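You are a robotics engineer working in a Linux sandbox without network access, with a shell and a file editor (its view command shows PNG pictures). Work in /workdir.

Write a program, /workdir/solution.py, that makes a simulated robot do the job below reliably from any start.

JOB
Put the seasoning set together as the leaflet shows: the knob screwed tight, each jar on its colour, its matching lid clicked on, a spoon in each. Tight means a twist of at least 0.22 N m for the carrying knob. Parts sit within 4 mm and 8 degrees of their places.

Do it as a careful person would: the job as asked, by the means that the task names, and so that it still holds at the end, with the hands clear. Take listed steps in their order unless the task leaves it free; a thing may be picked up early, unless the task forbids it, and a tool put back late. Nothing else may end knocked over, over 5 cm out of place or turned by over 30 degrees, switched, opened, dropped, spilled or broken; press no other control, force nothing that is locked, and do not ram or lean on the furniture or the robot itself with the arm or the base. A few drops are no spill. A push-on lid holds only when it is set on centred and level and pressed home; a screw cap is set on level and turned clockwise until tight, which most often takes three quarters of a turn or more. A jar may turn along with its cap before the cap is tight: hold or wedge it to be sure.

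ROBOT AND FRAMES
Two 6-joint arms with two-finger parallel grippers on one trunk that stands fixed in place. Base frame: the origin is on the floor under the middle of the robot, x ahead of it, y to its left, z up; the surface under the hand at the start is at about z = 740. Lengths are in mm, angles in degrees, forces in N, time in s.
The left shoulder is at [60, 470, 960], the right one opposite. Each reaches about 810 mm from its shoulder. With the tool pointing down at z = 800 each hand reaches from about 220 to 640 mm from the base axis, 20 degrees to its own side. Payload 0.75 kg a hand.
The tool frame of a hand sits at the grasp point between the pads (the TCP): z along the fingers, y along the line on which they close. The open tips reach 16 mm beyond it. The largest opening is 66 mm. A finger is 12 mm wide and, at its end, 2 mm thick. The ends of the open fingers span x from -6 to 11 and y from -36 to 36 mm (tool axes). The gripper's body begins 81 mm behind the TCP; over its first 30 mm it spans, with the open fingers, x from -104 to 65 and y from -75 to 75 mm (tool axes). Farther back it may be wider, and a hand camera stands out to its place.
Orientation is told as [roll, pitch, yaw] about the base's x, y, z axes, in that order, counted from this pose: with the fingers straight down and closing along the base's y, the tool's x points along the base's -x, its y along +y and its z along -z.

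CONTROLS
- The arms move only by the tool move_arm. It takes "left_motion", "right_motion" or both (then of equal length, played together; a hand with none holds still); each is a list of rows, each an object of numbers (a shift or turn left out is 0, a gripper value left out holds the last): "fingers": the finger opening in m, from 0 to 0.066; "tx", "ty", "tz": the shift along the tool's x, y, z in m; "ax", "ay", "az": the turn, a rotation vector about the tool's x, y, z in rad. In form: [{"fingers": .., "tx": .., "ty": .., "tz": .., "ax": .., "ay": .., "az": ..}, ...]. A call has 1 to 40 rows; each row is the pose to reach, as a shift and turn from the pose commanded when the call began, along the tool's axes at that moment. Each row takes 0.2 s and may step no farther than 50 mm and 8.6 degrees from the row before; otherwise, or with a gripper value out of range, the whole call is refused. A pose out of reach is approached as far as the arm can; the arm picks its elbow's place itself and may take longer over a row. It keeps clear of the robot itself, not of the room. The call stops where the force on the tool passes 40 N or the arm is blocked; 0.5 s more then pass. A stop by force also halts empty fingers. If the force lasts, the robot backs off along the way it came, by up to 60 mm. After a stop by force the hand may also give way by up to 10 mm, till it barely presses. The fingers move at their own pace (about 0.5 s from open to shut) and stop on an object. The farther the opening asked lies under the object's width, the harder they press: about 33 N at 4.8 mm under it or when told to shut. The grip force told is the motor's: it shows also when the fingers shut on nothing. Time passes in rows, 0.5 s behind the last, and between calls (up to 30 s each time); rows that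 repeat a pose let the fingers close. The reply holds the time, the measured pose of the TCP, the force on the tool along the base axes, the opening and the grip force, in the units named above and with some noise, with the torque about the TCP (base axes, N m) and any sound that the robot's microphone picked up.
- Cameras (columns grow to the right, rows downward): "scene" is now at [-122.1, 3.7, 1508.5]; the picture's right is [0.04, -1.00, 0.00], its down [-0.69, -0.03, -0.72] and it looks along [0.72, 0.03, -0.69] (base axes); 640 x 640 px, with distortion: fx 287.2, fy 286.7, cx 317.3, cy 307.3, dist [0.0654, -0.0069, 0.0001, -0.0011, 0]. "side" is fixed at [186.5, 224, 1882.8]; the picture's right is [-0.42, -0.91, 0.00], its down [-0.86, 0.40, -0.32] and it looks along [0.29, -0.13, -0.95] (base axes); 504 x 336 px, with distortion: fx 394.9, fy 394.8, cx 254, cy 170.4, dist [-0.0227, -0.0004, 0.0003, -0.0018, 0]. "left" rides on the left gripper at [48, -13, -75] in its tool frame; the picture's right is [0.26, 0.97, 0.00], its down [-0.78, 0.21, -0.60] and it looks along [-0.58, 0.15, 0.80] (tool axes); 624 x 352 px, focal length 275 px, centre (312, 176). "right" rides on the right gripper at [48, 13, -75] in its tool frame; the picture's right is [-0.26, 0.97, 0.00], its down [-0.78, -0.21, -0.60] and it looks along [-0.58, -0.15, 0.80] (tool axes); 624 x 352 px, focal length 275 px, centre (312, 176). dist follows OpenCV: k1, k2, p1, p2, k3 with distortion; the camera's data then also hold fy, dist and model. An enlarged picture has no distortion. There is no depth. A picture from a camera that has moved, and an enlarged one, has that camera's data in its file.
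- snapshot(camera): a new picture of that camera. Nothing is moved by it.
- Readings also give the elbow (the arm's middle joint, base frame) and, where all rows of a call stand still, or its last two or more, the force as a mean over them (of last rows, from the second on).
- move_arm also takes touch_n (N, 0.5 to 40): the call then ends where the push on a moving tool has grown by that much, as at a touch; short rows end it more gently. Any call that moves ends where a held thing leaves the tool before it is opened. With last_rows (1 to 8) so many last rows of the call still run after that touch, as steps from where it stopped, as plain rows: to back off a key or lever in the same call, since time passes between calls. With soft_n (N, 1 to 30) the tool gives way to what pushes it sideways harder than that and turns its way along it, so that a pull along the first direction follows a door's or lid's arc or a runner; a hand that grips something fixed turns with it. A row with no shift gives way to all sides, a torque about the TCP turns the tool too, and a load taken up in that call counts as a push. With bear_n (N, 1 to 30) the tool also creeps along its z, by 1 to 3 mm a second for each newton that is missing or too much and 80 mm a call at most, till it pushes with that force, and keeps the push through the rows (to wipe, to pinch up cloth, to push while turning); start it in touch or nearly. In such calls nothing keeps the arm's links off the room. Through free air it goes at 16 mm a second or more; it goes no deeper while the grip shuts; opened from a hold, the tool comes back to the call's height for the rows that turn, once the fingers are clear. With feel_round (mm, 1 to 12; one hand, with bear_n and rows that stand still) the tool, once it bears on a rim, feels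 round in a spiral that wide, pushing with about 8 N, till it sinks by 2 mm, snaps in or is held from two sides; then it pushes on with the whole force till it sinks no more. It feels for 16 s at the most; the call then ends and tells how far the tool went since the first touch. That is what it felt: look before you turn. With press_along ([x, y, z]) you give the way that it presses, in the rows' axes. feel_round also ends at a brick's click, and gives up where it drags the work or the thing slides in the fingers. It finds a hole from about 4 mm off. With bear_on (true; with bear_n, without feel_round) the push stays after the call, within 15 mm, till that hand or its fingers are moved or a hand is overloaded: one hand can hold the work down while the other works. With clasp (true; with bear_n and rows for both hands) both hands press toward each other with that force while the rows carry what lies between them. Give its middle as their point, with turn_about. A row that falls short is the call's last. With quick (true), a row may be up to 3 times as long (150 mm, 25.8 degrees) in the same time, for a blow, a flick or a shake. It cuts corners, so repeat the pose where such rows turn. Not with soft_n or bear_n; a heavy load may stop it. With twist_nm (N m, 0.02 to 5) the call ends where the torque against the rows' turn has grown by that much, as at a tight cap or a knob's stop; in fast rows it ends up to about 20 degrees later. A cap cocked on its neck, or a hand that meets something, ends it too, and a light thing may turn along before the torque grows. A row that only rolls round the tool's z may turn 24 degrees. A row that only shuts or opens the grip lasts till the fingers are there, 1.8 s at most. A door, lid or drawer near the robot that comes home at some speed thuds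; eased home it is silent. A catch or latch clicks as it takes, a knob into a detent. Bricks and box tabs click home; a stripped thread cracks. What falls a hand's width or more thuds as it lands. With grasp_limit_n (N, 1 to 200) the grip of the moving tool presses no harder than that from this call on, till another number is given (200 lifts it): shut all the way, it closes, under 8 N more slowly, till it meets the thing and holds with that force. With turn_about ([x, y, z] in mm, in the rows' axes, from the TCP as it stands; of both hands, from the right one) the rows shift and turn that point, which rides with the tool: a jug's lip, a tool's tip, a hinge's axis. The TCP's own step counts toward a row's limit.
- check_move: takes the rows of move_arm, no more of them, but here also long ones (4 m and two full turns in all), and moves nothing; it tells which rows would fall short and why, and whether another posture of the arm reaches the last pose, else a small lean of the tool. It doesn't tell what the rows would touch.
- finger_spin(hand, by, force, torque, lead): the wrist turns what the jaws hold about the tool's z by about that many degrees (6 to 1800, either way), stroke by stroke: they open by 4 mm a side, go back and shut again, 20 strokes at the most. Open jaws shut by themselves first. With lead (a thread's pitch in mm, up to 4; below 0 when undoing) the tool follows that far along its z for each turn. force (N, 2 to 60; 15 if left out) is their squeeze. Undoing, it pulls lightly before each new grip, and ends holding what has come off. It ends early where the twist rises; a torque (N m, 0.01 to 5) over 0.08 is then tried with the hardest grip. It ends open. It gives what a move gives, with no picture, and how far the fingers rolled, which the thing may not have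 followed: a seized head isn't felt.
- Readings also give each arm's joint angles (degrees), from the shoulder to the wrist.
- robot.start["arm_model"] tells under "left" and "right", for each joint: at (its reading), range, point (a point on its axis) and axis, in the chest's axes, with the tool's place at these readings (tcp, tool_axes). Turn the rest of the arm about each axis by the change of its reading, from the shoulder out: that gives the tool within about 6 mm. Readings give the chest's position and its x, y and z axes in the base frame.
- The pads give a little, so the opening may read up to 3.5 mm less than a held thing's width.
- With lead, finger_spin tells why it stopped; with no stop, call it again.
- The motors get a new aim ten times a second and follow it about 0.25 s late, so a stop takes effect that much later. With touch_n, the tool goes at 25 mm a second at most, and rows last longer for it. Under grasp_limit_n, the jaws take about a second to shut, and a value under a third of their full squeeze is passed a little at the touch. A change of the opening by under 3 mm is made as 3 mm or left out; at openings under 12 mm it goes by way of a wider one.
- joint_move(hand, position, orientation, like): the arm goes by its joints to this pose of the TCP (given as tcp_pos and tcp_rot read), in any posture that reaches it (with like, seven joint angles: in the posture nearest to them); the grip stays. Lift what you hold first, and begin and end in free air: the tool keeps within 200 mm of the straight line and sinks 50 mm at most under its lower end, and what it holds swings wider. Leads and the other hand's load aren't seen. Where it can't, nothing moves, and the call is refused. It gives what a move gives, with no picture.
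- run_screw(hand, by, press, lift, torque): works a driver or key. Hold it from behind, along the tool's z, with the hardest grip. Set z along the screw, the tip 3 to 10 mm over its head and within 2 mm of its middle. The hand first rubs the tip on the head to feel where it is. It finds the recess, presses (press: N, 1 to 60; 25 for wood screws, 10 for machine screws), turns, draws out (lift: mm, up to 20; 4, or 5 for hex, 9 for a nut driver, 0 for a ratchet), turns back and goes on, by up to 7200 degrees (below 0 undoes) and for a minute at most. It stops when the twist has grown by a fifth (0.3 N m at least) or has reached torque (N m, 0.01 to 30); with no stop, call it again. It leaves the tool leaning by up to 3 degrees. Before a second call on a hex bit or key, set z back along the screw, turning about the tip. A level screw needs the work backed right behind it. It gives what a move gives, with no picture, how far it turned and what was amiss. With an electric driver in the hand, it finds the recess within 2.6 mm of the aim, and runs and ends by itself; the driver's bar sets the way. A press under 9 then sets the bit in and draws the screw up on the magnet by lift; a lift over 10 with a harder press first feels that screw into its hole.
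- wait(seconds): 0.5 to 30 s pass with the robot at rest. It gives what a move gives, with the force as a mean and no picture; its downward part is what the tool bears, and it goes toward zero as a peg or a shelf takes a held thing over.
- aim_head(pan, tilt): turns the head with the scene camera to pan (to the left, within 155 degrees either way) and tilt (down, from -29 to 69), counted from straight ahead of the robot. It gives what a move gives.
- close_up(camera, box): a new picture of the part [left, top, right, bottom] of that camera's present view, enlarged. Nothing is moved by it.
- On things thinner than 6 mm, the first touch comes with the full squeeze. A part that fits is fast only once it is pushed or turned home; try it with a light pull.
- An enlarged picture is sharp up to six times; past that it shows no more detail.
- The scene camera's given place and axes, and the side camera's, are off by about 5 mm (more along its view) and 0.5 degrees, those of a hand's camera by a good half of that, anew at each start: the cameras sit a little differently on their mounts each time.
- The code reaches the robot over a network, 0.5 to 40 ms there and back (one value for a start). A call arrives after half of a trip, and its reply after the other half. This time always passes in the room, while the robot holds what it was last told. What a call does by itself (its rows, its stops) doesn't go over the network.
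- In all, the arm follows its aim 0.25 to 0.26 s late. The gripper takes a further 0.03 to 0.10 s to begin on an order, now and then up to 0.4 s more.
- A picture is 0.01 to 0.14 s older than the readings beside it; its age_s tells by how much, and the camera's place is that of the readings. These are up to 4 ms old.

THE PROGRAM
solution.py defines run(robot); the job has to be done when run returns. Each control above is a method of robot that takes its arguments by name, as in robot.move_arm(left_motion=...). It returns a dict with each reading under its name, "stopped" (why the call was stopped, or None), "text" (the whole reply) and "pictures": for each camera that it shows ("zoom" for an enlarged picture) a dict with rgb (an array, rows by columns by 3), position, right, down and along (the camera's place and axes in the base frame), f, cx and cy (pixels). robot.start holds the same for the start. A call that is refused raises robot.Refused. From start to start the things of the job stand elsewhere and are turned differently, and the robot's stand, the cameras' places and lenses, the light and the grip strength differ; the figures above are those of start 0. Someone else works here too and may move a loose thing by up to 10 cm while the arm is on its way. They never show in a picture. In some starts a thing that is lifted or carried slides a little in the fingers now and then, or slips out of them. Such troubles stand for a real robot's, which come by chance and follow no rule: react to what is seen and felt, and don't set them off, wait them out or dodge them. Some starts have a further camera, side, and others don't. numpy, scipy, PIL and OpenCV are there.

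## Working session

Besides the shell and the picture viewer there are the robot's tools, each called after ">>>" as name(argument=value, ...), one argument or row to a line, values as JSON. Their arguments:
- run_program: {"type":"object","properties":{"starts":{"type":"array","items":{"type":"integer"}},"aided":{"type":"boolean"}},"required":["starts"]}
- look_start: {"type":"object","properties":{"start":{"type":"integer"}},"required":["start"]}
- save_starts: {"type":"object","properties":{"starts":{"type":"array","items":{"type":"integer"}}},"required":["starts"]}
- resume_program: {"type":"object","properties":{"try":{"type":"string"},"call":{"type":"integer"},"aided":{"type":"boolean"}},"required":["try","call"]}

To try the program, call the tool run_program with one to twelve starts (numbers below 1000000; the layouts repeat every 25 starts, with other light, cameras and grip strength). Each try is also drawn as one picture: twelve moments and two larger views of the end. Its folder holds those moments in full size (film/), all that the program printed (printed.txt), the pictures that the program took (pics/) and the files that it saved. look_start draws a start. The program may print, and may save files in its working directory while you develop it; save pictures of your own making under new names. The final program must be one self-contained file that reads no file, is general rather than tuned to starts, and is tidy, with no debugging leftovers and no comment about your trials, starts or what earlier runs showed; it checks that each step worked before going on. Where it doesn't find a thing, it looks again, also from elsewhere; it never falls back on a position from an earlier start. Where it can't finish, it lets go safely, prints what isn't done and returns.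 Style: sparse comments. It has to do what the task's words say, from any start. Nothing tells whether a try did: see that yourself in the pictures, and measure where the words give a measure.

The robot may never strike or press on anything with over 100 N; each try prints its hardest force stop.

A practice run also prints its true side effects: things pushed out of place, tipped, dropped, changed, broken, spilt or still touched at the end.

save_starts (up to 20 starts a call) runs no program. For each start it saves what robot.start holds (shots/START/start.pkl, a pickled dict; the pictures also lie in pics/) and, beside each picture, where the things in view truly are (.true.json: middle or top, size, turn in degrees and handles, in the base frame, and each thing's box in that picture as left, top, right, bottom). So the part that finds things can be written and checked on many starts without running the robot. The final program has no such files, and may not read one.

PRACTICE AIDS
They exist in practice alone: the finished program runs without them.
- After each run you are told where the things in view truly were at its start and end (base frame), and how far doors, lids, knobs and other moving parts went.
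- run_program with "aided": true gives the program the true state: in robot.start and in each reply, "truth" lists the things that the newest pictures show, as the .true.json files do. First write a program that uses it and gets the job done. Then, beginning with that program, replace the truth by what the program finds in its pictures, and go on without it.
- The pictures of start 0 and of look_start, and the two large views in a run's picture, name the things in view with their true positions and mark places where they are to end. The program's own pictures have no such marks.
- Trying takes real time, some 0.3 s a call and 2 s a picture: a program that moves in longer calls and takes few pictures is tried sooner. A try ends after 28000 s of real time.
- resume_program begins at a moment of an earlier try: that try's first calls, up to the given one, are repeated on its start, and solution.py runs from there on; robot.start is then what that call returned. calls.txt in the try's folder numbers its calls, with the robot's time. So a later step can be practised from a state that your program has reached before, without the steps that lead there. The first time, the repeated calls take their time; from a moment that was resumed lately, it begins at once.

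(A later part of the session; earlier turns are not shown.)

```bash
cd /workdir; cat src/80_job.py
```

```text
# ---------------------------------------------------------------- the job

# How high each part ends on what carries it, and how far above that it meets its opening.
LEVELS = {'short spacer': (PLATE_TOP, 132.5), 'guard': (PLATE_TOP + 22, 110.5), 'long spacer': (PLATE_TOP + 50, 82.5),
          'knob': (PLATE_TOP + 120, 12.5), 'jar': (SEAT_FLOOR, 32.8), 'lid': (60.7, 9.3), 'spoon': (-41, 55)}
SIDES = np.arange(0, 360, 90)
TIGHT, PRESSES = 0.43, (11, 7, 15)


class Job(Hands):
    def __init__(self, robot):
        super().__init__(robot)
        self.stock = [Thing(kind) for kind in ('stand', 'rack', 'guard', 'peg board')]
        self.stock += [Thing(kind, None, colour) for kind in ('lid', 'jar') for colour in COLOURS]
        self.stock += [Thing(kind) for kind in ('knob', 'long spacer') + ('spoon',) * 4 + ('short spacer',)]
        self.parts = {thing.name: thing for thing in self.stock}
        self.spoons = [thing for thing in self.stock if thing.kind == 'spoon']
        self.stand, self.guard, self.seats = self.parts['stand'], self.parts['guard'], {}
        self.gathered = self.stationed = self.tight = False

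    def look_round(self):
        """Finds the things afresh, calibrates the arms on them and maps what else is in the way."""
        self.park(*self.arms)
        self.things, self.missing, self.head = [], list(self.stock), None
        for thing in self.stock:
            thing.doubtful, thing.lost_at, thing.not_at = False, None, []
        view = self.overview()
        self.surface = table_top(view)
        self.take_stock(view)
        if self.stand not in self.things:
            raise Mishap('the stand is nowhere to be seen')
        self.clutter = map_clutter(view, [], self.things)
        for arm in self.arms:
            arm.adjust(np.zeros(6))
            self.calibrate_camera(arm)
        views = self.calibrate_arms(self.stand, view)
        marks = {thing: thing.pos for thing in self.things if thing.kind in ('stand', 'guard')}
        view = self.survey()
        if any(norm(thing.pos - place) > 7 for thing, place in marks.items()):
            raise Mishap('things were moved meanwhile')
        for each in views:
            self.take_stock(each, FOUND + 0.08)
        self.missing = [t for t in self.missing if t.kind not in ('rack', 'peg board')]
        self.surface, self.clutter = table_top(view), map_clutter(view, views, self.things)
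        self.read_seats(views + [view])

    def read_seats(self, views):
        """Tells which seat has which colour; what was seen before stands unless these views say otherwise."""
        disc = Shape().turned([(17, SEAT_FLOOR - 1), (17, SEAT_FLOOR + 1)]).core_and_halo()[0]
        shares = {(colour, seat): shown(views, colour, apply(self.stand.T, disc + (*seat, 0)))
                  + 0.08 * (self.seats.get(colour) == seat) for colour in COLOURS for seat in SEATS}
        order = max(itertools.permutations(SEATS), key=lambda seats: sum(map(shares.get, zip(COLOURS, seats))))
        self.seats = dict(zip(COLOURS, order))

    def gather(self):
        """Hunts for the parts that are hidden from the head, and looks closer at doubtful ones."""
        for _ in range(2):
            if self.missing:
                self.hunt(list(self.missing), self.survey(), all)
            unfound = len(self.missing)
            for thing in [t for t in self.things if t.doubtful and t.kind not in PERIODS]:
                with contextlib.suppress(Mishap):
                    self.examine(thing)
            if len(self.missing) == unfound:
                break
        self.gathered = True

    def in_the_way(self, station, margin=32):
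        loose = [t for t in self.things if t.kind not in PERIODS and t.parent is None]
        return [t for t in loose if np.abs(apply(inv(station) @ t.T, t.shape.cloud(7.0))[:, :2]).max(1).min()
                < 83 + min(margin, 17 if t.kind in ('spoon', 'short spacer') else 32)]

    def choose_station(self):
        """A place for the stand where the right hand reaches it from straight above, and the left one at a slant."""
        self.reserved = np.zeros(CELLS, bool)
        room = self.room([t for t in self.things if t.kind not in PERIODS] + [self.stand])
        plate = self.stand.shape.cloud(10.0)

        def cost(T):
            reach = (max(self.right.radial(T[:3, 3]) - 495, 0) / 14) ** 2 + (max(self.left.radial(T[:3, 3]) - 660, 0) / 18) ** 2
            spare = room[cells(apply(T, plate))].min()
            return reach + np.interp(spare, (0, 6, 15, 30), (100, 6, 1, 0)) + 0.7 * len(self.in_the_way(T))

        return min((flat(x, y, heading(np.array([x, y, 0]) - self.right.shoulder) + turn) for turn in (0, 22, 45, 67)
                    for x in range(320, 470, 10) for y in range(-200, -10, 10)), key=cost)

    def bring_stand(self):
        """Clears a place within good reach and moves the stand there."""
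        stand = self.stand
        if not self.holder(stand):
            self.locate(stand)
            self.station = self.choose_station()
        arm = min(self.arms, key=lambda a: max(a.radial(stand.pos), 730) + a.sign)
        pulled = shifted(stand.world, self.pull(arm, stand))
        self.reserved = np.any([np.abs(apply(inv(T), GRID)[..., :2]).max(-1) < 112 for T in (self.station, pulled)], 0)
        self.note('station', None, None, self.station[:2, 3], [t.name for t in self.in_the_way(self.station)], (pulled - stand.world)[:2, 3])
        for thing in dict.fromkeys(self.in_the_way(self.station) + self.in_the_way(pulled, 3)):
            self.relocate(thing, self.left if thing.kind == 'spoon' else self.right)
        poses = self.station @ flat(0, 0, SIDES, 0)
        goal = Goal(poses, np.zeros(4), shifted(poses, 28 * UP))
        self.set_down(self.fetch(stand, goal, [arm], TILTS, np.inf), goal)
        self.reserved = np.abs(apply(inv(self.station), GRID)[..., :2]).max(-1) < 112
        self.read_seats([self.survey()])
        self.stationed = True

    def watch(self, arm, point):
        """Brings the idle arm's camera to look at a point from the side."""
        poses, cost = self.viewpoints(arm, point, 270, (35, 45, 55, 65))
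        cameras = (poses @ arm.camera.T)[:, :3, 3]
        cost += 2 * np.abs(unit((point - cameras)[:, :2]) @ unit((point - arm.other.camera.pos)[:2])) - 3 * poses[:, 2, 2]
        if len(poses):
            self.travel(arm, poses[np.argmin(cost)], WIDE)
        return len(poses) > 0

    def built(self):
        return self.group(self.stand)

    def level_stand(self):
        """Lays the stand's model flat again, and tells how it may have moved."""
        self.stand.T = flat(*self.stand.pos[:2], heading(self.stand.T[:3, 0]))
        free = {self.stand: freedom((4, 4, 1.5), (0.25, 0.25, 1.5))}
        if self.guard.parent is self.stand:
            free[self.guard] = freedom((0.2, 0.2, 0.1), (0.2, 0.2, 1))
        return free

    def measure(self, arm, place, watched):
        """Measures the held thing and its place together, by one camera or both."""
        thing, other = arm.held, arm.other
        views, free = [arm.view()], {**self.level_stand(), thing: self.play(arm, 1.0)}
        if place.parent is not self.stand:
            free[place.parent] = freedom((0.6, 0.6, 0.2), (0.3, 0.3, 0))
        if watched:
            views.append(other.view(np.vstack([corners(self.stand), corners(thing)])))
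            free[other.tool] = freedom(3, 0.5)
        before = inv(place.world) @ thing.world  #!
        groups = [(view, bodies, 8) for view in views for bodies in (self.built(), [thing])]
        outlines, _ = fit(groups, free, self.things)
        if self.find_swing(arm, views):
            outlines, _ = fit(groups, {**free, thing: self.play(arm, 1.0)}, self.things)
        for v in views:  #!
            self.note('measure ' + thing.name, v, outlines, to_twist(inv(before) @ inv(place.world) @ thing.world))
        if min(support([o for o in outlines if (o.body is thing) == held]) for held in (True, False)) < 0.35:
            raise Mishap(f'the {thing.name} or the stand does not look as it should')

    def lower(self, arm, place, height, pace, aside=(0, 0, 0)):
        """Brings the held thing to that height over its place."""
        arm.move(shifted(backed(place.world, -height), aside) @ inv(arm.held.T), pace)

    def sink(self, arm, place, *stages):
        """Lowers the held thing to each height at its pace, as long as it goes down freely."""
        for height, pace in stages:
            self.lower(arm, place, height, pace)
            self.note('down', None, None, height, arm.miss(arm.held.T[:3, 3]).round(1))
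            if arm.miss(arm.held.T[:3, 3])[2] > 7:
                raise Mishap(f'the {arm.held.name} is held up on its way in')

    def work_in(self, arm, place, height, play):
        """Moves a thing that rests on a rim about, till it is within that play of its height; tells whether it is."""
        thing = arm.held
        aim = backed(place.world, -height) @ inv(thing.T)
        if thing.kind == 'knob':
            paths = [aim @ thing.T @ flat(0, 0, 20 * np.sin(np.pi * eased(9)), 0) @ inv(thing.T)]
        else:
            paths = [shifted(aim, rot(2, np.arange(k, k + 180, 22.5)) @ (1.2 + k / 240, 0, 0))
                     for k in range(0, 900, 180) if thing.kind != 'spoon']
        for k, path in enumerate(paths):
            if arm.miss(thing.T[:3, 3])[2] < play and (k or thing.kind != 'knob'):
                break
            arm.follow(arm.ik(path))
            self.note('work', None, None, arm.miss(thing.T[:3, 3]).round(1))
        return arm.miss(thing.T[:3, 3])[2] < play

    def enter(self, arm, place, depth):
        """Lowers the held thing into the opening of its place; tries again where it catches."""
        thing, entry = arm.held, LEVELS[arm.held.kind][1]
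        watched = self.watch(arm.other, apply(place.world, (entry - 20) * UP))
        for aside in ((0, 0), (0, 0), (-2, 0), (2, 0), (0, 2), (0, -2)):
            aside = rot(2, arm.q[0]) @ (*aside, 0)
            self.measure(arm, place, watched)
            for height in (16, 10, 5):
                self.lower(arm, place, entry + height, 3, aside)
                self.note('stage', None, None, height, arm.miss(thing.T[:3, 3]).round(1))
                arm.trim(thing.T[:3, 3], 0.8 if height > 10 else 0.6)
                if height == 10:
                    self.measure(arm, place, watched)
            self.lower(arm, place, entry - 9, 1.2, aside)
            self.note('in', None, None, arm.miss(thing.T[:3, 3]).round(1))
            if self.work_in(arm, Frame(shifted(place.world, aside)), entry - 9, 9 - depth):
                return
            arm.lift(37, 12)
        raise Mishap(f'the {thing.name} does not go in')

    def bring(self, thing, carrier, arms, tilts=STEEP, drops=(0,), depth=4):
        """Fetches a part and starts it into its place; returns the arm, the place and how far it may drop there."""
        level, entry = LEVELS[thing.kind]
        spot = rot(2, self.skew() / 2)[:2, :2] @ self.seats[thing.colour] if thing.kind == 'jar' else (0, 0)
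        turn, drop = np.array(list(itertools.product(SIDES if thing is self.guard else TURNS, drops)), float).T
        places = flat(*spot, turn, level)
        poses = carrier.world @ places
        goal = Goal(shifted(poses, np.outer(drop, UP)), drop / 12, shifted(poses, (entry + 28) * UP))
        arm = self.fetch(thing, goal, arms, tilts)
        thing.place = Frame(places[0], carrier)
        i = self.carry(arm, goal)
        place = Frame(places[i], carrier)
        self.enter(arm, place, depth)
        return arm, place, drop[i]

    def inspect(self, view, thing, shift=2.0, turn=2.0):
        """Measures a part on the stand; tells how well each body then agrees with the picture."""
        last = thing.T  #!
        free = {**self.level_stand(), thing: thing.unturned(freedom(shift, (2, 2, turn)))}
        outlines, _ = fit([(view, self.built(), 6), (view, [thing], 2 * shift)], free, self.things)
        self.note('inspect ' + thing.name, view, outlines, to_twist(inv(last) @ thing.T))
        return {body: support([o for o in outlines if o.body is body]) for body in self.built()}

    def confirm(self, arm, thing, place):
        """Checks that the part sits in its place, from several sides if in doubt. If not, it counts as loose again."""
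        for look in range(3):
            thing.T = place
            if look:
                self.look_at(arm, thing)
            seen = self.inspect(arm.view(), thing)[thing] > 0.42
            if seen and norm((thing.T - place)[:3, 3]) < 6.5 and angle_between(thing.T[:3, 2], UP) < 7:
                thing.T = pose(place[:3, 3], rot(2, heading(thing.T[:3, 0])))
                return
        if seen:
            thing.attach(None)
        else:
            self.lose(thing)
        raise Mishap(f'the {thing.name} is not in its place')

    def leave(self, arm, place):
        thing = arm.held
        self.release(arm, place.parent)
        thing.T = place.T
        arm.lift(55)
        self.confirm(arm, thing, place.T)

    def thread(self, thing):
        """Slides a spacer or the guard down the post."""
        arms, tilts = (self.arms, TILTS) if thing is self.guard else ([self.right], STEEP + (36,))
        arm, place, drop = self.bring(thing, self.stand, arms, tilts, (0, 12, 24, 36, 48))
        self.lower(arm, place, drop + 10, 20)
        arm.trim(thing.T[:3, 3])
        self.lower(arm, place, drop - 1, 4)
        self.note('down', None, None, drop, arm.miss(thing.T[:3, 3]).round(1))
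        self.leave(arm, place)

    def skew(self):
        return wrap(heading(self.guard.T[:3, 0]), 90)

    def measure_skew(self, arm):
        """Measures how the guard and the stand under it are turned, trying other turns where they look wrong."""
        view, stand, guard = arm.view(), self.stand, self.guard
        for part in (guard, stand):
            last, skew, results = stand.T, heading(guard.T[:3, 0]), []
            for turn in sorted(range(-42, 43, 7), key=abs):
                stand.T = last @ flat(0, 0, -turn * (part is stand), 0)
                guard.T = flat(0, 0, skew + turn, LEVELS['guard'][0])
                results.append((self.inspect(view, guard, 0.5, 3)[part], stand.T, guard.T))
                if results[-1][0] > 0.68:
                    break
            score, stand.T, guard.T = max(results, key=lambda r: r[0])
            guard.T = flat(0, 0, heading(guard.T[:3, 0]), LEVELS['guard'][0])
            if score < 0.42:
                raise Mishap(f'the {part.name} does not look as it should')

    def square_guard(self):
        """Nudges the guard near a corner with shut fingers until its holes are over the seats."""
        arm, guard = self.right, self.guard
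        for _ in range(4):
            if abs(self.skew()) < 1.2:
                return
            self.park(arm.other)
            way = np.sign(self.skew())
            beside, touch = (flat(0, 0, SIDES, 0) @ pose((x, -68 * way, 13), rot(2, 90 * way) @ TOOL_DOWN) for x in (96, 89))
            side = np.argmin(self.varied(self.rate(arm, guard.world @ beside, 0, self.relief([guard, self.stand]))))
            self.travel(arm, shifted(guard.world @ beside[side], 35 * UP), 0)
            self.measure_skew(arm)
            pivot, turn = guard.world, 0
            for T in (beside[side], touch[side]):
                arm.trim()
                arm.move(pivot @ T, 8)
            for _ in range(5):
                skew = self.skew()
                if skew * way < 0.6:
                    break
                arm.follow(arm.ik(pivot @ flat(0, 0, turn - skew * eased(abs(skew) / 1.2), 0) @ touch[side]))
                turn, guard.T = turn - skew, guard.T @ flat(0, 0, -skew, 0)
                self.measure_skew(arm)
            arm.move(pivot @ flat(0, 0, turn, 0) @ beside[side], 8)
            arm.lift(50)
            self.measure_skew(arm)
        raise Mishap('the guard does not stay over the seats')

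    def regrip_knob(self, knob, start=-160):
        """Turns the open hand back and shuts it centred on the knob; tells how far the knob has yet to go."""
        arm = self.right

        def grasp():
            return np.r_[arm.ik(pose(apply(knob.world, (0, 0, 32)), TOOL_DOWN))[:5], start]

        if not arm.synced or norm(arm.tool.pos - knob.middle) > 30:
            self.travel(arm, shifted(arm.fk(grasp()), 40 * UP), opening('knob', 0.8))
            arm.move(arm.fk(grasp()), 10)
        arm.roll(start, 22)
        view = arm.view()
        if self.track(view, self.stand, 20) < 0.45:
            raise Mishap('the stand does not look as it should')
        outlines, _ = fit([(view, self.built(), 0)], {**self.level_stand(), knob: freedom((0.2, 0.2, 1.5), (0.3, 0.3, 0))}, self.things)
        self.note('knob', view, outlines, knob.T[:3, 3].round(1), round(self.skew(), 1))
        for _ in range(2):
            arm.follow([grasp()])
            arm.trim()
        arm.follow([grasp()])
        self.note('centred', None, None, arm.miss().round(1))
        arm.grip(0)
        arm.hold = 'knob'
        if not self.holds(arm):
            raise Mishap('the fingers missed the knob')
        return knob.T[2, 3] - LEVELS['knob'][0]

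    def let_go_of_knob(self):
        arm = self.right
        arm.load = 0
        arm.rest()
        arm.grip(opening('knob', 0.8))

    def tighten(self):
        """Turns the snug knob on in small steps; tells the greatest twist that it took."""
        arm, twists = self.right, [0]
        while max(twists) < TIGHT and len(twists) < 16:
            arm.roll(arm.goal[5] + 4, 3)
            twists.append(arm.twist)
        self.note('twists', None, None, np.round(twists, 2), arm.miss().round(1), arm.width)
        return max(twists)

    def screw(self, knob):
        """Screws the knob down stroke by stroke, bearing on the stand so that it does not turn along."""
        arm, snug, tries = self.right, False, 0
        if knob.parent is not self.stand:
            self.square_guard()
            self.bring(knob, self.stand, [arm], (0,))
            self.release(arm, self.stand)
            knob.T = flat(0, 0, 0, knob.T[2, 3])
        for _ in range(20):
            left = self.regrip_knob(knob)
            if abs(self.skew()) > (3 if snug else 2) and left < 2.6:
                self.let_go_of_knob()
                if left < 0.7:
                    self.regrip_knob(knob, 0)
                    arm.press(10)
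                    arm.roll(-150, 9)
                    self.let_go_of_knob()
                self.square_guard()
                snug = False
                continue
            arm.press(PRESSES[tries % len(PRESSES)])
            if snug:
                twist = self.tighten()
                snug, self.tight = twist > 0.2, twist > max(TIGHT - 0.05 * tries, 0.28)
                tries += snug
            else:
                snug = arm.roll(160, 9 if left < 2 else 14, twist_nm=0.15)
            self.note('stroke', None, None, round(left, 1), round(arm.twist, 2), round(arm.q[5]), round(heading(self.stand.T[:3, 0]), 1), arm.miss().round(1))
            self.let_go_of_knob()
            if self.tight:
                arm.lift(40)
                self.track(arm.view(), self.stand, 20)
                return self.confirm(arm, knob, flat(0, 0, 0, LEVELS['knob'][0]))
        raise Mishap('the knob does not get tight')

    def seat(self, jar):
        arm, place, _ = self.bring(jar, self.stand, [self.right])
        self.sink(arm, place, (9, 4), (-2, 2))
        self.leave(arm, place)

    def cap(self, lid):
        """Sets the lid on its jar and presses harder and harder until it is heard to snap."""
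        arm = self.right
        arm.clicked = False
        _, place, _ = self.bring(lid, self.parts[lid.colour + ' jar'], [arm], depth=3)
        for force in (6, 11, 16, 20):
            stopped = arm.press(force)
            self.note('press', None, None, force, arm.miss(lid.T[:3, 3]).round(1), self.robot.last['right_ft_force'], arm.clicked)
            if arm.clicked:
                return self.leave(arm, place)
            if stopped:
                break
        arm.load = 0
        arm.rest()
        raise Mishap(f'the {lid.name} does not snap on')

    def add_spoon(self, lid):
        loose = self.locate(*[s for s in self.spoons if self.stand not in s.chain()])
        spoon = min(loose, key=lambda s: self.left.radial(s.pos))
        arm, place, _ = self.bring(spoon, lid, [self.right], TILTS)
        self.sink(arm, place, (35, 5), (24, 5), (12, 5))
        arm.trim(apply(spoon.T, 50 * UP))
        self.sink(arm, place, (0, 3))
        self.leave(arm, place)

    def review(self):
        """Looks the finished set over once more."""
        self.park(self.left)
        for spoon in [t for t in self.built() if t.kind == 'spoon']:
            self.look_at(self.right, spoon)
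            self.confirm(self.right, spoon, spoon.T)

    def steps(self):
        """What is left to do, in the leaflet's order."""
        built, lids = self.built(), [self.parts[colour + ' lid'] for colour in COLOURS]
        stack = [self.parts[name] for name in ('short spacer', 'guard', 'long spacer')]
        jars = [self.parts[colour + ' jar'] for colour in COLOURS]
        return ([('finding the stand', self.look_round)] * (not self.seats)
                + [('finding the parts', self.gather)] * (not self.gathered)
                + [('moving the stand', self.bring_stand)] * (not self.stationed)
                + [(t.name, lambda t=t: self.thread(t)) for t in stack if t not in built]
                + [('knob', lambda: self.screw(self.parts['knob']))] * (not self.tight)
                + [(t.name, lambda t=t: self.seat(t)) for t in jars if t not in built]
                + [(t.name, lambda t=t: self.cap(t)) for t in lids if t not in built]
                + [(f'spoon in the {t.colour} jar', lambda t=t: self.add_spoon(t)) for t in lids if len(self.group(t)) < 2])

    def check_landing(self, thing):
        """Sees whether a part that left the fingers near its place has dropped into it."""
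        arm, place, scores = self.right, thing.place, []
        rests = backed(place.T, -{'knob': 7.5, 'lid': 2}.get(thing.kind, 0))
        self.park(arm.other)
        self.missing.remove(thing)
        self.things.append(thing)
        thing.T, thing.parent = rests, place.parent
        with contextlib.suppress(Mishap):
            for _ in range(2):
                self.look_at(arm, thing)
                if thing is self.guard:
                    self.measure_skew(arm)
                view, (colour, shape) = arm.view(), next(iter(thing.looks.items()))
                score = self.inspect(view, thing)[thing]
                score += shown([view], colour, apply(thing.world, shape.core_and_halo()[0]), self.others(thing)) / 2
                scores.append(score * (norm((thing.T - rests)[:3, 3]) < 6.5 and angle_between(thing.T[:3, 2], UP) < 7))
                thing.T = pose(rests[:3, 3], rot(2, heading(thing.T[:3, 0])))
        self.note('landing', None, None, thing.name, np.round(scores, 2))
        if sum(scores) < 1.4:
            return self.lose(thing)
        thing.doubtful = False
        if thing.kind == 'lid':
            thing.attach(place.parent if arm.clicked else None)

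    def recover(self):
        """Frees the hands after a mishap and looks at how things stand."""
        for arm in self.arms:
            if arm.held and not self.holds(arm):
                self.lose(arm.held)
                arm.held = None
            arm.load = WEIGHTS.get(arm.hold, 0) if arm.held else 0
            if arm.hold and not arm.held and 2 < arm.width < GRIPS[arm.hold][2] + 5:
                arm.grip(opening(arm.hold, 0.6))
        for arm in self.arms:
            if not arm.held and norm(arm.tool.pos - arm.other.tool.pos) < 130 and arm.tool.pos[2] > TABLE + 200:
                arm.move(self.stand_off(arm, arm.fk(arm.goal)), 20)
        for arm in self.arms:
            if arm.held:
                self.park(arm.other)
                self.put_aside(arm)
        for thing in list(self.missing):
            if thing.place and thing.lost_at is not None and norm((thing.lost_at - thing.place.pos)[:2]) < 100:
                self.check_landing(thing)
        if self.seats:
            self.survey()
        far = self.right.radial(self.stand.pos) > 540 or self.left.radial(self.stand.pos) > 720
        if self.seats and far and self.parts['long spacer'] not in self.built():
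            self.stationed = False

    def assemble(self):
        """Works through the steps, trying each again after mishaps; tells whether all were done."""
        failures, upset = collections.Counter(), False
        while max(failures.values(), default=0) < 7:
            name, step = (self.steps() + [('the last check', self.review)])[0]
            self.failures = failures[name]
            try:
                if upset:
                    self.recover()
                else:
                    step()
                    self.passed(name)  #!
                    if step == self.review:
                        return True
                upset = False
            except Exception as mishap:
                self.failed(mishap)  #!
                print(f'Trouble with {name}: {mishap}.')
                failures[name] += 1
                upset = True
        return False

    def withdraw(self):
        """Puts down what is still held, and takes the hands away."""
        for _ in range(3):
            with contextlib.suppress(Mishap, self.robot.Refused):
                if any(arm.held for arm in self.arms):
                    self.recover()
                return self.park(*self.arms)


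def run(robot):
    job = Job(robot)
    done = job.assemble()
    job.withdraw()
    print('The set is assembled.' if done else f'Not done: {", ".join(n for n, _ in job.steps()) or "the last check"}.')
```

```bash
cd /workdir; cat src/10_geom.py src/20_shapes.py src/50_room.py
```

```text
"""Assembles the seasoning set with two arms, guided by the head and hand cameras."""
import collections
import contextlib
import functools
import itertools

import cv2
import numpy as np
from scipy.optimize import least_squares
from scipy.spatial import ConvexHull, cKDTree
from scipy.spatial.transform import Rotation

TABLE = 740.0
UP = np.array([0.0, 0.0, 1.0])
DEG = np.pi / 180


# ---------------------------------------------------------------- geometry (mm, degrees)

def rot(axis, angle):
    i, j = (axis + 1) % 3, (axis + 2) % 3
    R = np.zeros(np.shape(angle) + (3, 3))
    R[..., axis, axis] = 1
    R[..., i, i] = R[..., j, j] = np.cos(angle * DEG)
    R[..., j, i] = np.sin(angle * DEG)
    R[..., i, j] = -R[..., j, i]
    return R


def pose(p=(0, 0, 0), R=np.eye(3)):
    T = np.zeros(np.broadcast_shapes(np.shape(p)[:-1], R.shape[:-2]) + (4, 4))
    T[..., :3, :3], T[..., :3, 3], T[..., 3, 3] = R, p, 1
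    return T


def flat(x, y, yaw=0.0, z=TABLE):
    return pose((x, y, z), rot(2, np.asarray(yaw)))


def inv(T):
    return pose(-T[:3, :3].T @ T[:3, 3], T[:3, :3].T)


def apply(T, points):
    points = np.asarray(points, float)
    return points @ T[..., :3, :3].swapaxes(-1, -2) + (T[..., None, :3, 3] if points.ndim > 1 else T[..., :3, 3])


def shifted(T, by):
    return pose(T[..., :3, 3] + by, T[..., :3, :3])


def backed(T, by):
    return T @ pose((0, 0, -by))


def from_twist(d):
    return pose(d[:3], Rotation.from_rotvec(d[3:]).as_matrix())


def to_twist(T):
    return np.r_[T[:3, 3], Rotation.from_matrix(T[:3, :3]).as_rotvec()]


def adjoint(T):
    """Carries twists from the frame T into the frame that T is given in."""
    R = T[:3, :3]
    return np.block([[R, np.cross(T[:3, 3], R, axisb=0).T], [0 * R, R]])


def norm(v):
    return np.linalg.norm(v, axis=-1)


def unit(v):
    v = np.asarray(v, float)
    return v / np.maximum(norm(v), 1e-9)[..., None]


def wrap(angle, period=360):
    return (angle + period / 2) % period - period / 2


def heading(v):
    return np.arctan2(v[..., 1], v[..., 0]) / DEG


def angle_between(a, b):
    return np.arccos(np.clip(unit(a) @ unit(b), -1, 1)) / DEG


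def align(a, b):
    """The smallest rotation that takes direction a to direction b."""
    return Rotation.from_rotvec(unit(np.cross(a, b)) * angle_between(a, b) * DEG).as_matrix()


class Frame:
    """A pose relative to a parent frame (or to the room), optionally with a shape."""

    def __init__(self, T, parent=None, shape=None):
        self.T, self.parent, self.shape = T, parent, shape

    @property
    def world(self):
        return self.T if self.parent is None else self.parent.world @ self.T

    @property
    def pos(self):
        return self.world[:3, 3]

    @property
    def axis(self):
        return self.world[:3, 2]

    def chain(self):
        return [self] + ([] if self.parent is None else self.parent.chain())

    def attach(self, parent):
        T = self.world
        self.T, self.parent = T if parent is None else inv(parent.world) @ T, parent


class Shape:
    """Turned solids, boxes and bores: edges to fit, and a distance for sight lines and clearance."""

    def __init__(self, opaque=None):
        self.rings, self.lines, self.cones, self.boxes, self.bores = [], [], [], [], []
        self.hulls, self.outlined, self.opaque = [], [], opaque or self
        self.lo, self.hi = np.full(3, np.inf), np.full(3, -np.inf)

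    def _grow(self, lo, hi):
        self.lo, self.hi = np.minimum(self.lo, lo), np.maximum(self.hi, hi)
        self.middle, self.radius = (self.lo + self.hi) / 2, norm(self.hi - self.lo) / 2
        return self

    def turned(self, profile, rings=None, outline=True):
        for (r0, z0), (r1, z1) in zip(profile, profile[1:]):
            if z1 > z0:
                self.cones.append((r0, z0, r1, z1))
                self.outlined += [(r0, z0, r1, z1)] * outline
                r = max(r0, r1)
                self._grow((-r, -r, z0), (r, r, z1))
        self.rings += [(0, 0, z, r) for r, z in (profile if rings is None else rings)]
        return self

    def box(self, lo, hi, edges=True):
        self.boxes.append((np.array(lo, float), np.array(hi, float)))
        corners = list(itertools.product(*zip(lo, hi)))
        self.lines += [(a, b) for a, b in itertools.combinations(corners, 2)
                       if edges and np.count_nonzero(np.subtract(a, b)) == 1]
        return self._grow(lo, hi)

    def hull(self, corners):
        self.hulls.append(np.unique(ConvexHull(corners).equations.round(6), axis=0))
        return self._grow(np.min(corners, 0), np.max(corners, 0))

    def bore(self, r, z0, z1, rings, at=(0, 0)):
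        self.bores.append((*at, r, z0, z1))
        self.rings += [(*at, z, r) for z in rings]
        return self

    def distance(self, P):
        r, z = np.hypot(P[..., 0], P[..., 1]), P[..., 2]
        d = np.full(r.shape, 1e3)
        for r0, z0, r1, z1 in self.cones:
            side, end = r - np.interp(z, (z0, z1), (r0, r1)), np.maximum(z0 - z, z - z1)
            d = np.minimum(d, np.where((side > 0) & (end > 0), np.hypot(side, end), np.maximum(side, end)))
        for lo, hi in self.boxes:
            out = np.maximum(lo - P, P - hi)
            d = np.minimum(d, norm(np.maximum(out, 0)) + np.minimum(out.max(-1), 0))
        for planes in self.hulls:
            d = np.minimum(d, (P @ planes[:, :3].T + planes[:, 3]).max(-1))
        for x, y, radius, z0, z1 in self.bores:
            d = np.maximum(d, np.minimum(radius - np.hypot(P[..., 0] - x, P[..., 1] - y), np.minimum(z - z0, z1 - z)))
        return d

    @functools.cache
    def cloud(self, step=2.0):
        """Points on the surface, about that far apart."""
        axes = [np.linspace(a, b, int((b - a) / 2) + 2) for a, b in zip(self.lo, self.hi)]
        grid = np.stack(np.meshgrid(*axes), -1).reshape(-1, 3)
        points = grid[np.abs(self.distance(grid) + 0.6) < 1.1]
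        points = points[np.argsort(-norm(points - self.middle))]
        return points[np.unique(((points - self.middle) // step), axis=0, return_index=True)[1]]

    @functools.cache
    def core_and_halo(self, count=60):
        """Scattered points inside the shape, and as many a little way outside it."""
        points = np.random.default_rng(0).uniform(self.lo - 10, self.hi + 10, (40000, 3))
        d = self.distance(points)
        beside = self.distance(points * (1, 1, 0) + self.middle * UP) > 4
        return points[d < 0][:count], points[(d > 4) & (d < 10) & beside][:count]

    def edges(self, eye, step):
        """Points and tangents on the creases, and on the outline as seen from the eye."""
        points, tangents = [], []
        for x, y, z, r in self.rings:
            a = np.linspace(0, 2 * np.pi, int(np.clip(2 * np.pi * r / step, 12, 90)), endpoint=False)
            points.append(np.c_[x + r * np.cos(a), y + r * np.sin(a), z + 0 * a])
            tangents.append(np.c_[-np.sin(a), np.cos(a), 0 * a])
        lines = list(self.lines)
        for r0, z0, r1, z1 in self.outlined:
            c = (r0 + (r1 - r0) * (eye[2] - z0) / (z1 - z0)) / max(np.hypot(eye[0], eye[1]), 1e-6)
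            for side in (-1, 1) if abs(c) < 1 else ():
                a = np.arctan2(eye[1], eye[0]) + side * np.arccos(c)
                lines.append([(r * np.cos(a), r * np.sin(a), z) for r, z in ((r0, z0), (r1, z1))])
        for a, b in np.array(lines, float).reshape(-1, 2, 3):
            n = int(np.clip(round(norm(b - a) / step), 0, 60))
            points.append(a + np.outer((np.arange(n) + 0.5) / max(n, 1), b - a))
            tangents.append(np.tile(unit(b - a), (n, 1)))
        return np.vstack(points), np.vstack(tangents)


# ---------------------------------------------------------------- the gripper and the parts

def finger_shape(side):
    sections = ((16, -2, 8, 1.5), (-46, -25, 27, 22), (-57, -30, 30, 26), (-81, -20, 20, 26))
    shape = Shape().hull([(x, side * y, z) for z, x0, x1, t in sections for x in (x0, x1) for y in (0, t)])
    a, b, c = (-1.87, 0, 16), (8.03, 0, 16), (8.03, side * 1.52, 16)
    shape.lines += [(a, b), (b, c), (a, (-14.03, side * 3.22, -20)), (c, (15.47, side * 16.7, -20))]
    return shape


def plate(bottom, top, hole_radius, hole_floor):
    shape = Shape().box((-83, -83, bottom), (83, 83, top))
    for seat in SEATS:
        shape.bore(hole_radius, hole_floor or -5, 40, (top, hole_floor), seat)
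    return shape


def spacer(length):
    shape = Shape().turned([(9, 0), (9, length)]).bore(4.6, -5, length + 5, (length - 1.3,))
    shape.rings += [(0, 0, length, 6.0)]
    return shape


def rack():
    shape = Shape().box((-110, -30, 0), (110, 30, 62))
    shape.rings += [(x, 0, 62, 9.1) for x in (-84, -28, 28, 84)]
    return shape


def pads(shape, places, half, bottom, top):
    for x, y in places:
        shape.box((x - half, y - half, bottom), (x + half, y + half, top), edges=False)
    return shape


FINGERS = {side: finger_shape(side) for side in (-1, 1)}
PALM = (Shape().box((-25, -75, -106), (22, 75, -81)).box((-30, -40, -200), (30, 40, -106))
        .box((-120, -24, -140), (-30, 24, -97)).box((20, -25, -104), (67, 25, -76)))
SEATS = [(43, 43), (-43, 43), (-43, -43), (43, -43)]
COLOURS = ('red', 'yellow', 'green', 'blue')
PLATE_TOP, SEAT_FLOOR, POST_TOP = 17.5, 12.7, 150.0
BAND = [(25.9, 33.7), (25.9, 52.7)]
SCOOP = [(1.5, 0), (4.5, 2.5), (6, 7), (5.8, 11), (4, 15.5), (2.1, 18), (2.1, 47.3)]
STOPPER = [(6.5, 47.3), (8.7, 49.3), (8.7, 55), (12.5, 55), (12.5, 58), (8.8, 58), (8.8, 75.7), (6, 78)]
SHAPES = {
    'stand': plate(3, PLATE_TOP, 26.85, SEAT_FLOOR)
    .turned([(4, PLATE_TOP), (4, POST_TOP - 1), (3, POST_TOP)], rings=[(4, PLATE_TOP), (3, POST_TOP)]),
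    'short spacer': spacer(22),
    'guard': plate(0, 6, 27.5, 0).turned([(11, 6), (11, 28)]).bore(4.65, -5, 40, (28,)),
    'long spacer': spacer(70),
    'knob': Shape().turned([(9.4, 0), (9.4, 12.4), (17, 16.85), (17, 27.85), (13.2, 32)]),
    'jar': Shape(Shape().turned(BAND).bore(25, 0, 70, ())).turned(BAND)
    .turned([(25.5, 0), (25.5, 58), (22.7, 62), (22.7, 70)], rings=[(25.5, 0), (22.7, 70)], outline=False),
    'lid': Shape().turned([(26, 0), (26, 12.25), (24.25, 14)]).bore(9.3, -5, 20, (13.4,)).bore(23.2, -5, 9.3, (0, 9.3)),
    'spoon': Shape().turned(SCOOP + STOPPER, rings=[(6.5, 47.3), (12.5, 55), (12.5, 58), (6, 78)]),
    'rack': rack(),
    'peg board': pads(Shape().box((-70, -25, 0), (70, 25, 8)), [(x, 0) for x in (-45, -10, 10, 45)], 3.5, 8, 24),
}
# The colours that each kind shows, and where. Jars and lids show their own.
LOOKS = {'stand': {'wood': plate(12, PLATE_TOP, 26.85, 0), 'painted': pads(Shape(), SEATS, 17, 11, 14)},
         'spoon': {'black': Shape().turned(STOPPER), 'white': Shape().turned(SCOOP)},
         'short spacer': {'white': Shape().turned([(8.5, 18), (8.5, 22)]).bore(4.6, 0, 30, ()),
                          'black': Shape().turned([(3.5, 20), (3.5, 22)])},
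         'long spacer': {'black': spacer(70)}}
SEAT_PATCHES = pads(Shape(), SEATS, 25, 11, 18)
FALLEN_LOOKS = {'short spacer': {'white': Shape().turned([(7, 0), (7, 22)])}}
# The ways in which a kind may rest other than upright: its tilt, the height of its middle, the step between turns.
FALLEN = {'short spacer': [(90, 9, 20)], 'long spacer': [(90, 9, 11)], 'spoon': [(101, 15.4, 10)],
          'jar': [(90, 25.8, 15), (180, 35, 360)], 'lid': [(180, 7, 360), (90, 26, 17)],
          'knob': [(90, 17, 24), (64, 15.1, 24), (180, 16, 360)]}
HANGING_SPOON = 46.5
PERIODS = {'stand': 90, 'guard': 90, 'rack': 180, 'peg board': 180}
# Where each part is gripped: height on its axis, how far the fingertips reach past that, its width, the opening to spare.
GRIPS = {'stand': (105, 14, 8, 24), 'short spacer': (15, 8, 18, 24), 'guard': (20, 9, 22, 24),
         'long spacer': (60, 10, 18, 24), 'knob': (22, 11, 34, 24), 'jar': (54, 8, 51.5, 24), 'lid': (8, 5, 52, 24),
         'spoon': (70, 7, 17.6, 24), 'stem': (31, 5, 4.2, 13), 'cornered stem': (31, 4, 4.2, 7),
         'short spacer foot': (4, 5, 18, 24), 'long spacer foot': (14, 5, 18, 24), 'knob foot': (4, 6, 18.8, 24),
         'jar foot': (16, 9, 51.5, 24), 'lid foot': (6, 5, 52, 24)}
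WEIGHTS = {'stand': 0.45, 'guard': 0.07, 'jar': 0.06, 'jar foot': 0.06}


class Thing(Frame):
    def __init__(self, kind, T=None, colour=None):
        super().__init__(pose() if T is None else T, None, SHAPES[kind])
        self.kind, self.colour, self.name = kind, colour, f'{colour} {kind}' if colour else kind
        self.doubtful, self.lost_at, self.not_at, self.place = False, None, [], None

    @property
    def looks(self):
        usual = LOOKS.get(self.kind, {self.colour or 'wood': self.shape.opaque})
        return usual if self.upright else FALLEN_LOOKS.get(self.kind, usual)

    @property
    def middle(self):
        return apply(self.world, self.shape.middle)

    @property
    def upright(self):
        return self.axis[2] > 0.95

    def odds(self):
        """How believable its place is, given where it was lost and where a close look did not bear it out."""
        far = 0 if self.lost_at is None else norm((self.middle - self.lost_at)[:2])
        return np.interp(far, (150, 400), (1, 0.8)) * np.prod([w for p, w in self.not_at if norm(self.middle - p) < 25])

    def stances(self):
        """For each way of resting, its poses with the middle over the origin of a level surface."""
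        upright = HANGING_SPOON if self.kind == 'spoon' else self.shape.middle[2]
        ways = [(0, upright, 5 if self.kind in PERIODS else 360)] + FALLEN.get(self.kind, [])
        return [pose(height * UP, rot(2, np.arange(0, PERIODS.get(self.kind, 360), step)) @ rot(1, tilt))
                @ pose(-self.shape.middle) for tilt, height, step in ways]

    def unturned(self, basis):
        """The same freedom, without the turn that cannot be seen on a round part."""
        return basis if self.kind in PERIODS else basis * np.array([1, 1, 1, 1, 1, 0])[:, None]

    def resting(self, shift=8.0):
        """How it may differ from where it is thought to rest."""
        loose = 4 if not self.upright else 10 if self.kind == 'spoon' else 1
        basis = freedom((shift, shift, 0.6 * loose), (0.3 * loose, 0.3 * loose, 0.8 * shift))
        return self.unturned(adjoint(inv(self.world) @ pose(self.middle)) @ basis)


# ---------------------------------------------------------------- room to move in

CELL, CORNER, CELLS = 2.0, np.array([60.0, -800.0]), (440, 800)
MARGINS, TALLEST = np.array([0, 2, 4, 8, 12, 18, 26]), 250
GRID = np.dstack([CORNER + CELL * np.indices(CELLS).transpose(1, 2, 0), np.full(CELLS, TABLE)])
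TRUNK = Frame(pose(), None, Shape().box((-200, -600, 700), (140, 600, 912)))
SURROUNDINGS = (200 * ((GRID[..., 0] > 820) | (np.abs(GRID[..., 1]) > 720)) + 175 * (GRID[..., 0] < 144)).astype(np.float32)


def cells(points):
    index = ((points[..., :2] - CORNER) / CELL + 0.5).astype(int)
    return np.clip(index[..., 0], 0, CELLS[0] - 1), np.clip(index[..., 1], 0, CELLS[1] - 1)


def grown(image, radius):
    size = 2 * int(round(radius)) + 1
    return cv2.dilate(image, cv2.getStructuringElement(cv2.MORPH_ELLIPSE, (size, size)))


def stamped(points):
    heights = np.zeros(CELLS, np.float32)
    np.maximum.at(heights, cells(points), (points[:, 2] - TABLE).astype(np.float32))
    return cv2.morphologyEx(heights, cv2.MORPH_CLOSE, np.ones((3, 3)))


def bare_table(view):
    """The largest table-coloured part of the picture that no sharp edge divides."""
    contrast = np.sqrt(blur(view.tensor[..., 0] + view.tensor[..., 2], 1.2))
    table = np.uint8((view.colours['table'] > 0.5) & (contrast < 0.012 + 1.5 * np.median(contrast)))
    _, labels, stats, _ = cv2.connectedComponentsWithStats(cv2.erode(table, np.ones((5, 5))))
    return grown(np.float32(labels == np.argmax(np.r_[0, stats[1:, cv2.CC_STAT_AREA]])), 5)


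def unexplained(clutter, things):
    """The clutter without the patches that lie close round these things."""
    count, patches = cv2.connectedComponents(np.uint8(clutter > 0))
    near = grown(stamped(np.vstack([apply(t.world, t.shape.cloud()) for t in things])), 20) > 0
    return clutter * np.isin(patches, [k for k in range(1, count) if near[patches == k].mean() < 0.85])


def empty(views, points):
    """Whether bare table shows through the points in any of the views."""
    return np.any([(sample(bare_table(v), v.project(points)) > 0.8) & ((points - v.camera.pos) @ v.camera.axis > 20)
                   for v in views], 0)


def carve(clutter, views, things):
    """Lowers the clutter to the greatest heights that the views allow."""
    heights, levels = clutter[::2, ::2].copy(), np.arange(0, TALLEST + 1, 10)
    odd = heights > 0
    above = empty(views, GRID[::2, ::2][odd][:, None] + levels[:, None] * UP)
    heights[odd] = np.minimum(heights[odd], np.where(above.any(1), levels[above.argmax(1)], TALLEST))
    heights *= cv2.morphologyEx(np.uint8(heights > 0), cv2.MORPH_OPEN, np.ones((7, 7)))
    return unexplained(np.kron(heights, np.ones((2, 2), np.float32)), things)


def table_top(overview):
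    bare = empty([overview], GRID)
    return cv2.fillConvexPoly(np.uint8(bare), cv2.convexHull(np.argwhere(bare)[:, ::-1].astype(np.int32)), 1)


def map_clutter(overview, views, things):
    """The heights of the unknown things on the table."""
    points = GRID[::2, ::2]
    odd = (sample(overview.colours['clear'], overview.project(points)) > 0.9) & ~empty([overview], points)
    odd &= cv2.erode(table_top(overview)[::2, ::2], np.ones((5, 5))) > 0
    odd[odd] = overview.visible(points[odd], things, -9.0, glass=False)
    return carve(np.kron(np.float32(TALLEST * odd), np.ones((2, 2), np.float32)), [overview, *views], things)


class Relief:
    """Heights above the table, grown by each of the margins. All below them counts as solid."""

    def __init__(self, heights):
        self.heights, layers = heights, []
        for margin, step in zip(MARGINS, np.diff(MARGINS, prepend=0)):
            heights = grown(heights, step / CELL)
            layers.append(np.where(heights > 0, heights + 0.8 * margin, 1.0) + TABLE)
        self.layers = np.stack(layers, -1).astype(np.float32)

    def open(self, points):
        """Whether the points keep well away from everything, the table included."""
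        return (self.clearance(points) >= 18) & (points[..., 2].min(-1) > TABLE + 17)

    def clearance(self, points):
        """The largest margin that each set of points keeps; below zero for a collision."""
        kept = (points[..., 2:] > self.layers[cells(points)]).all(-2).sum(-1)
        return np.r_[-5, MARGINS][kept]
```

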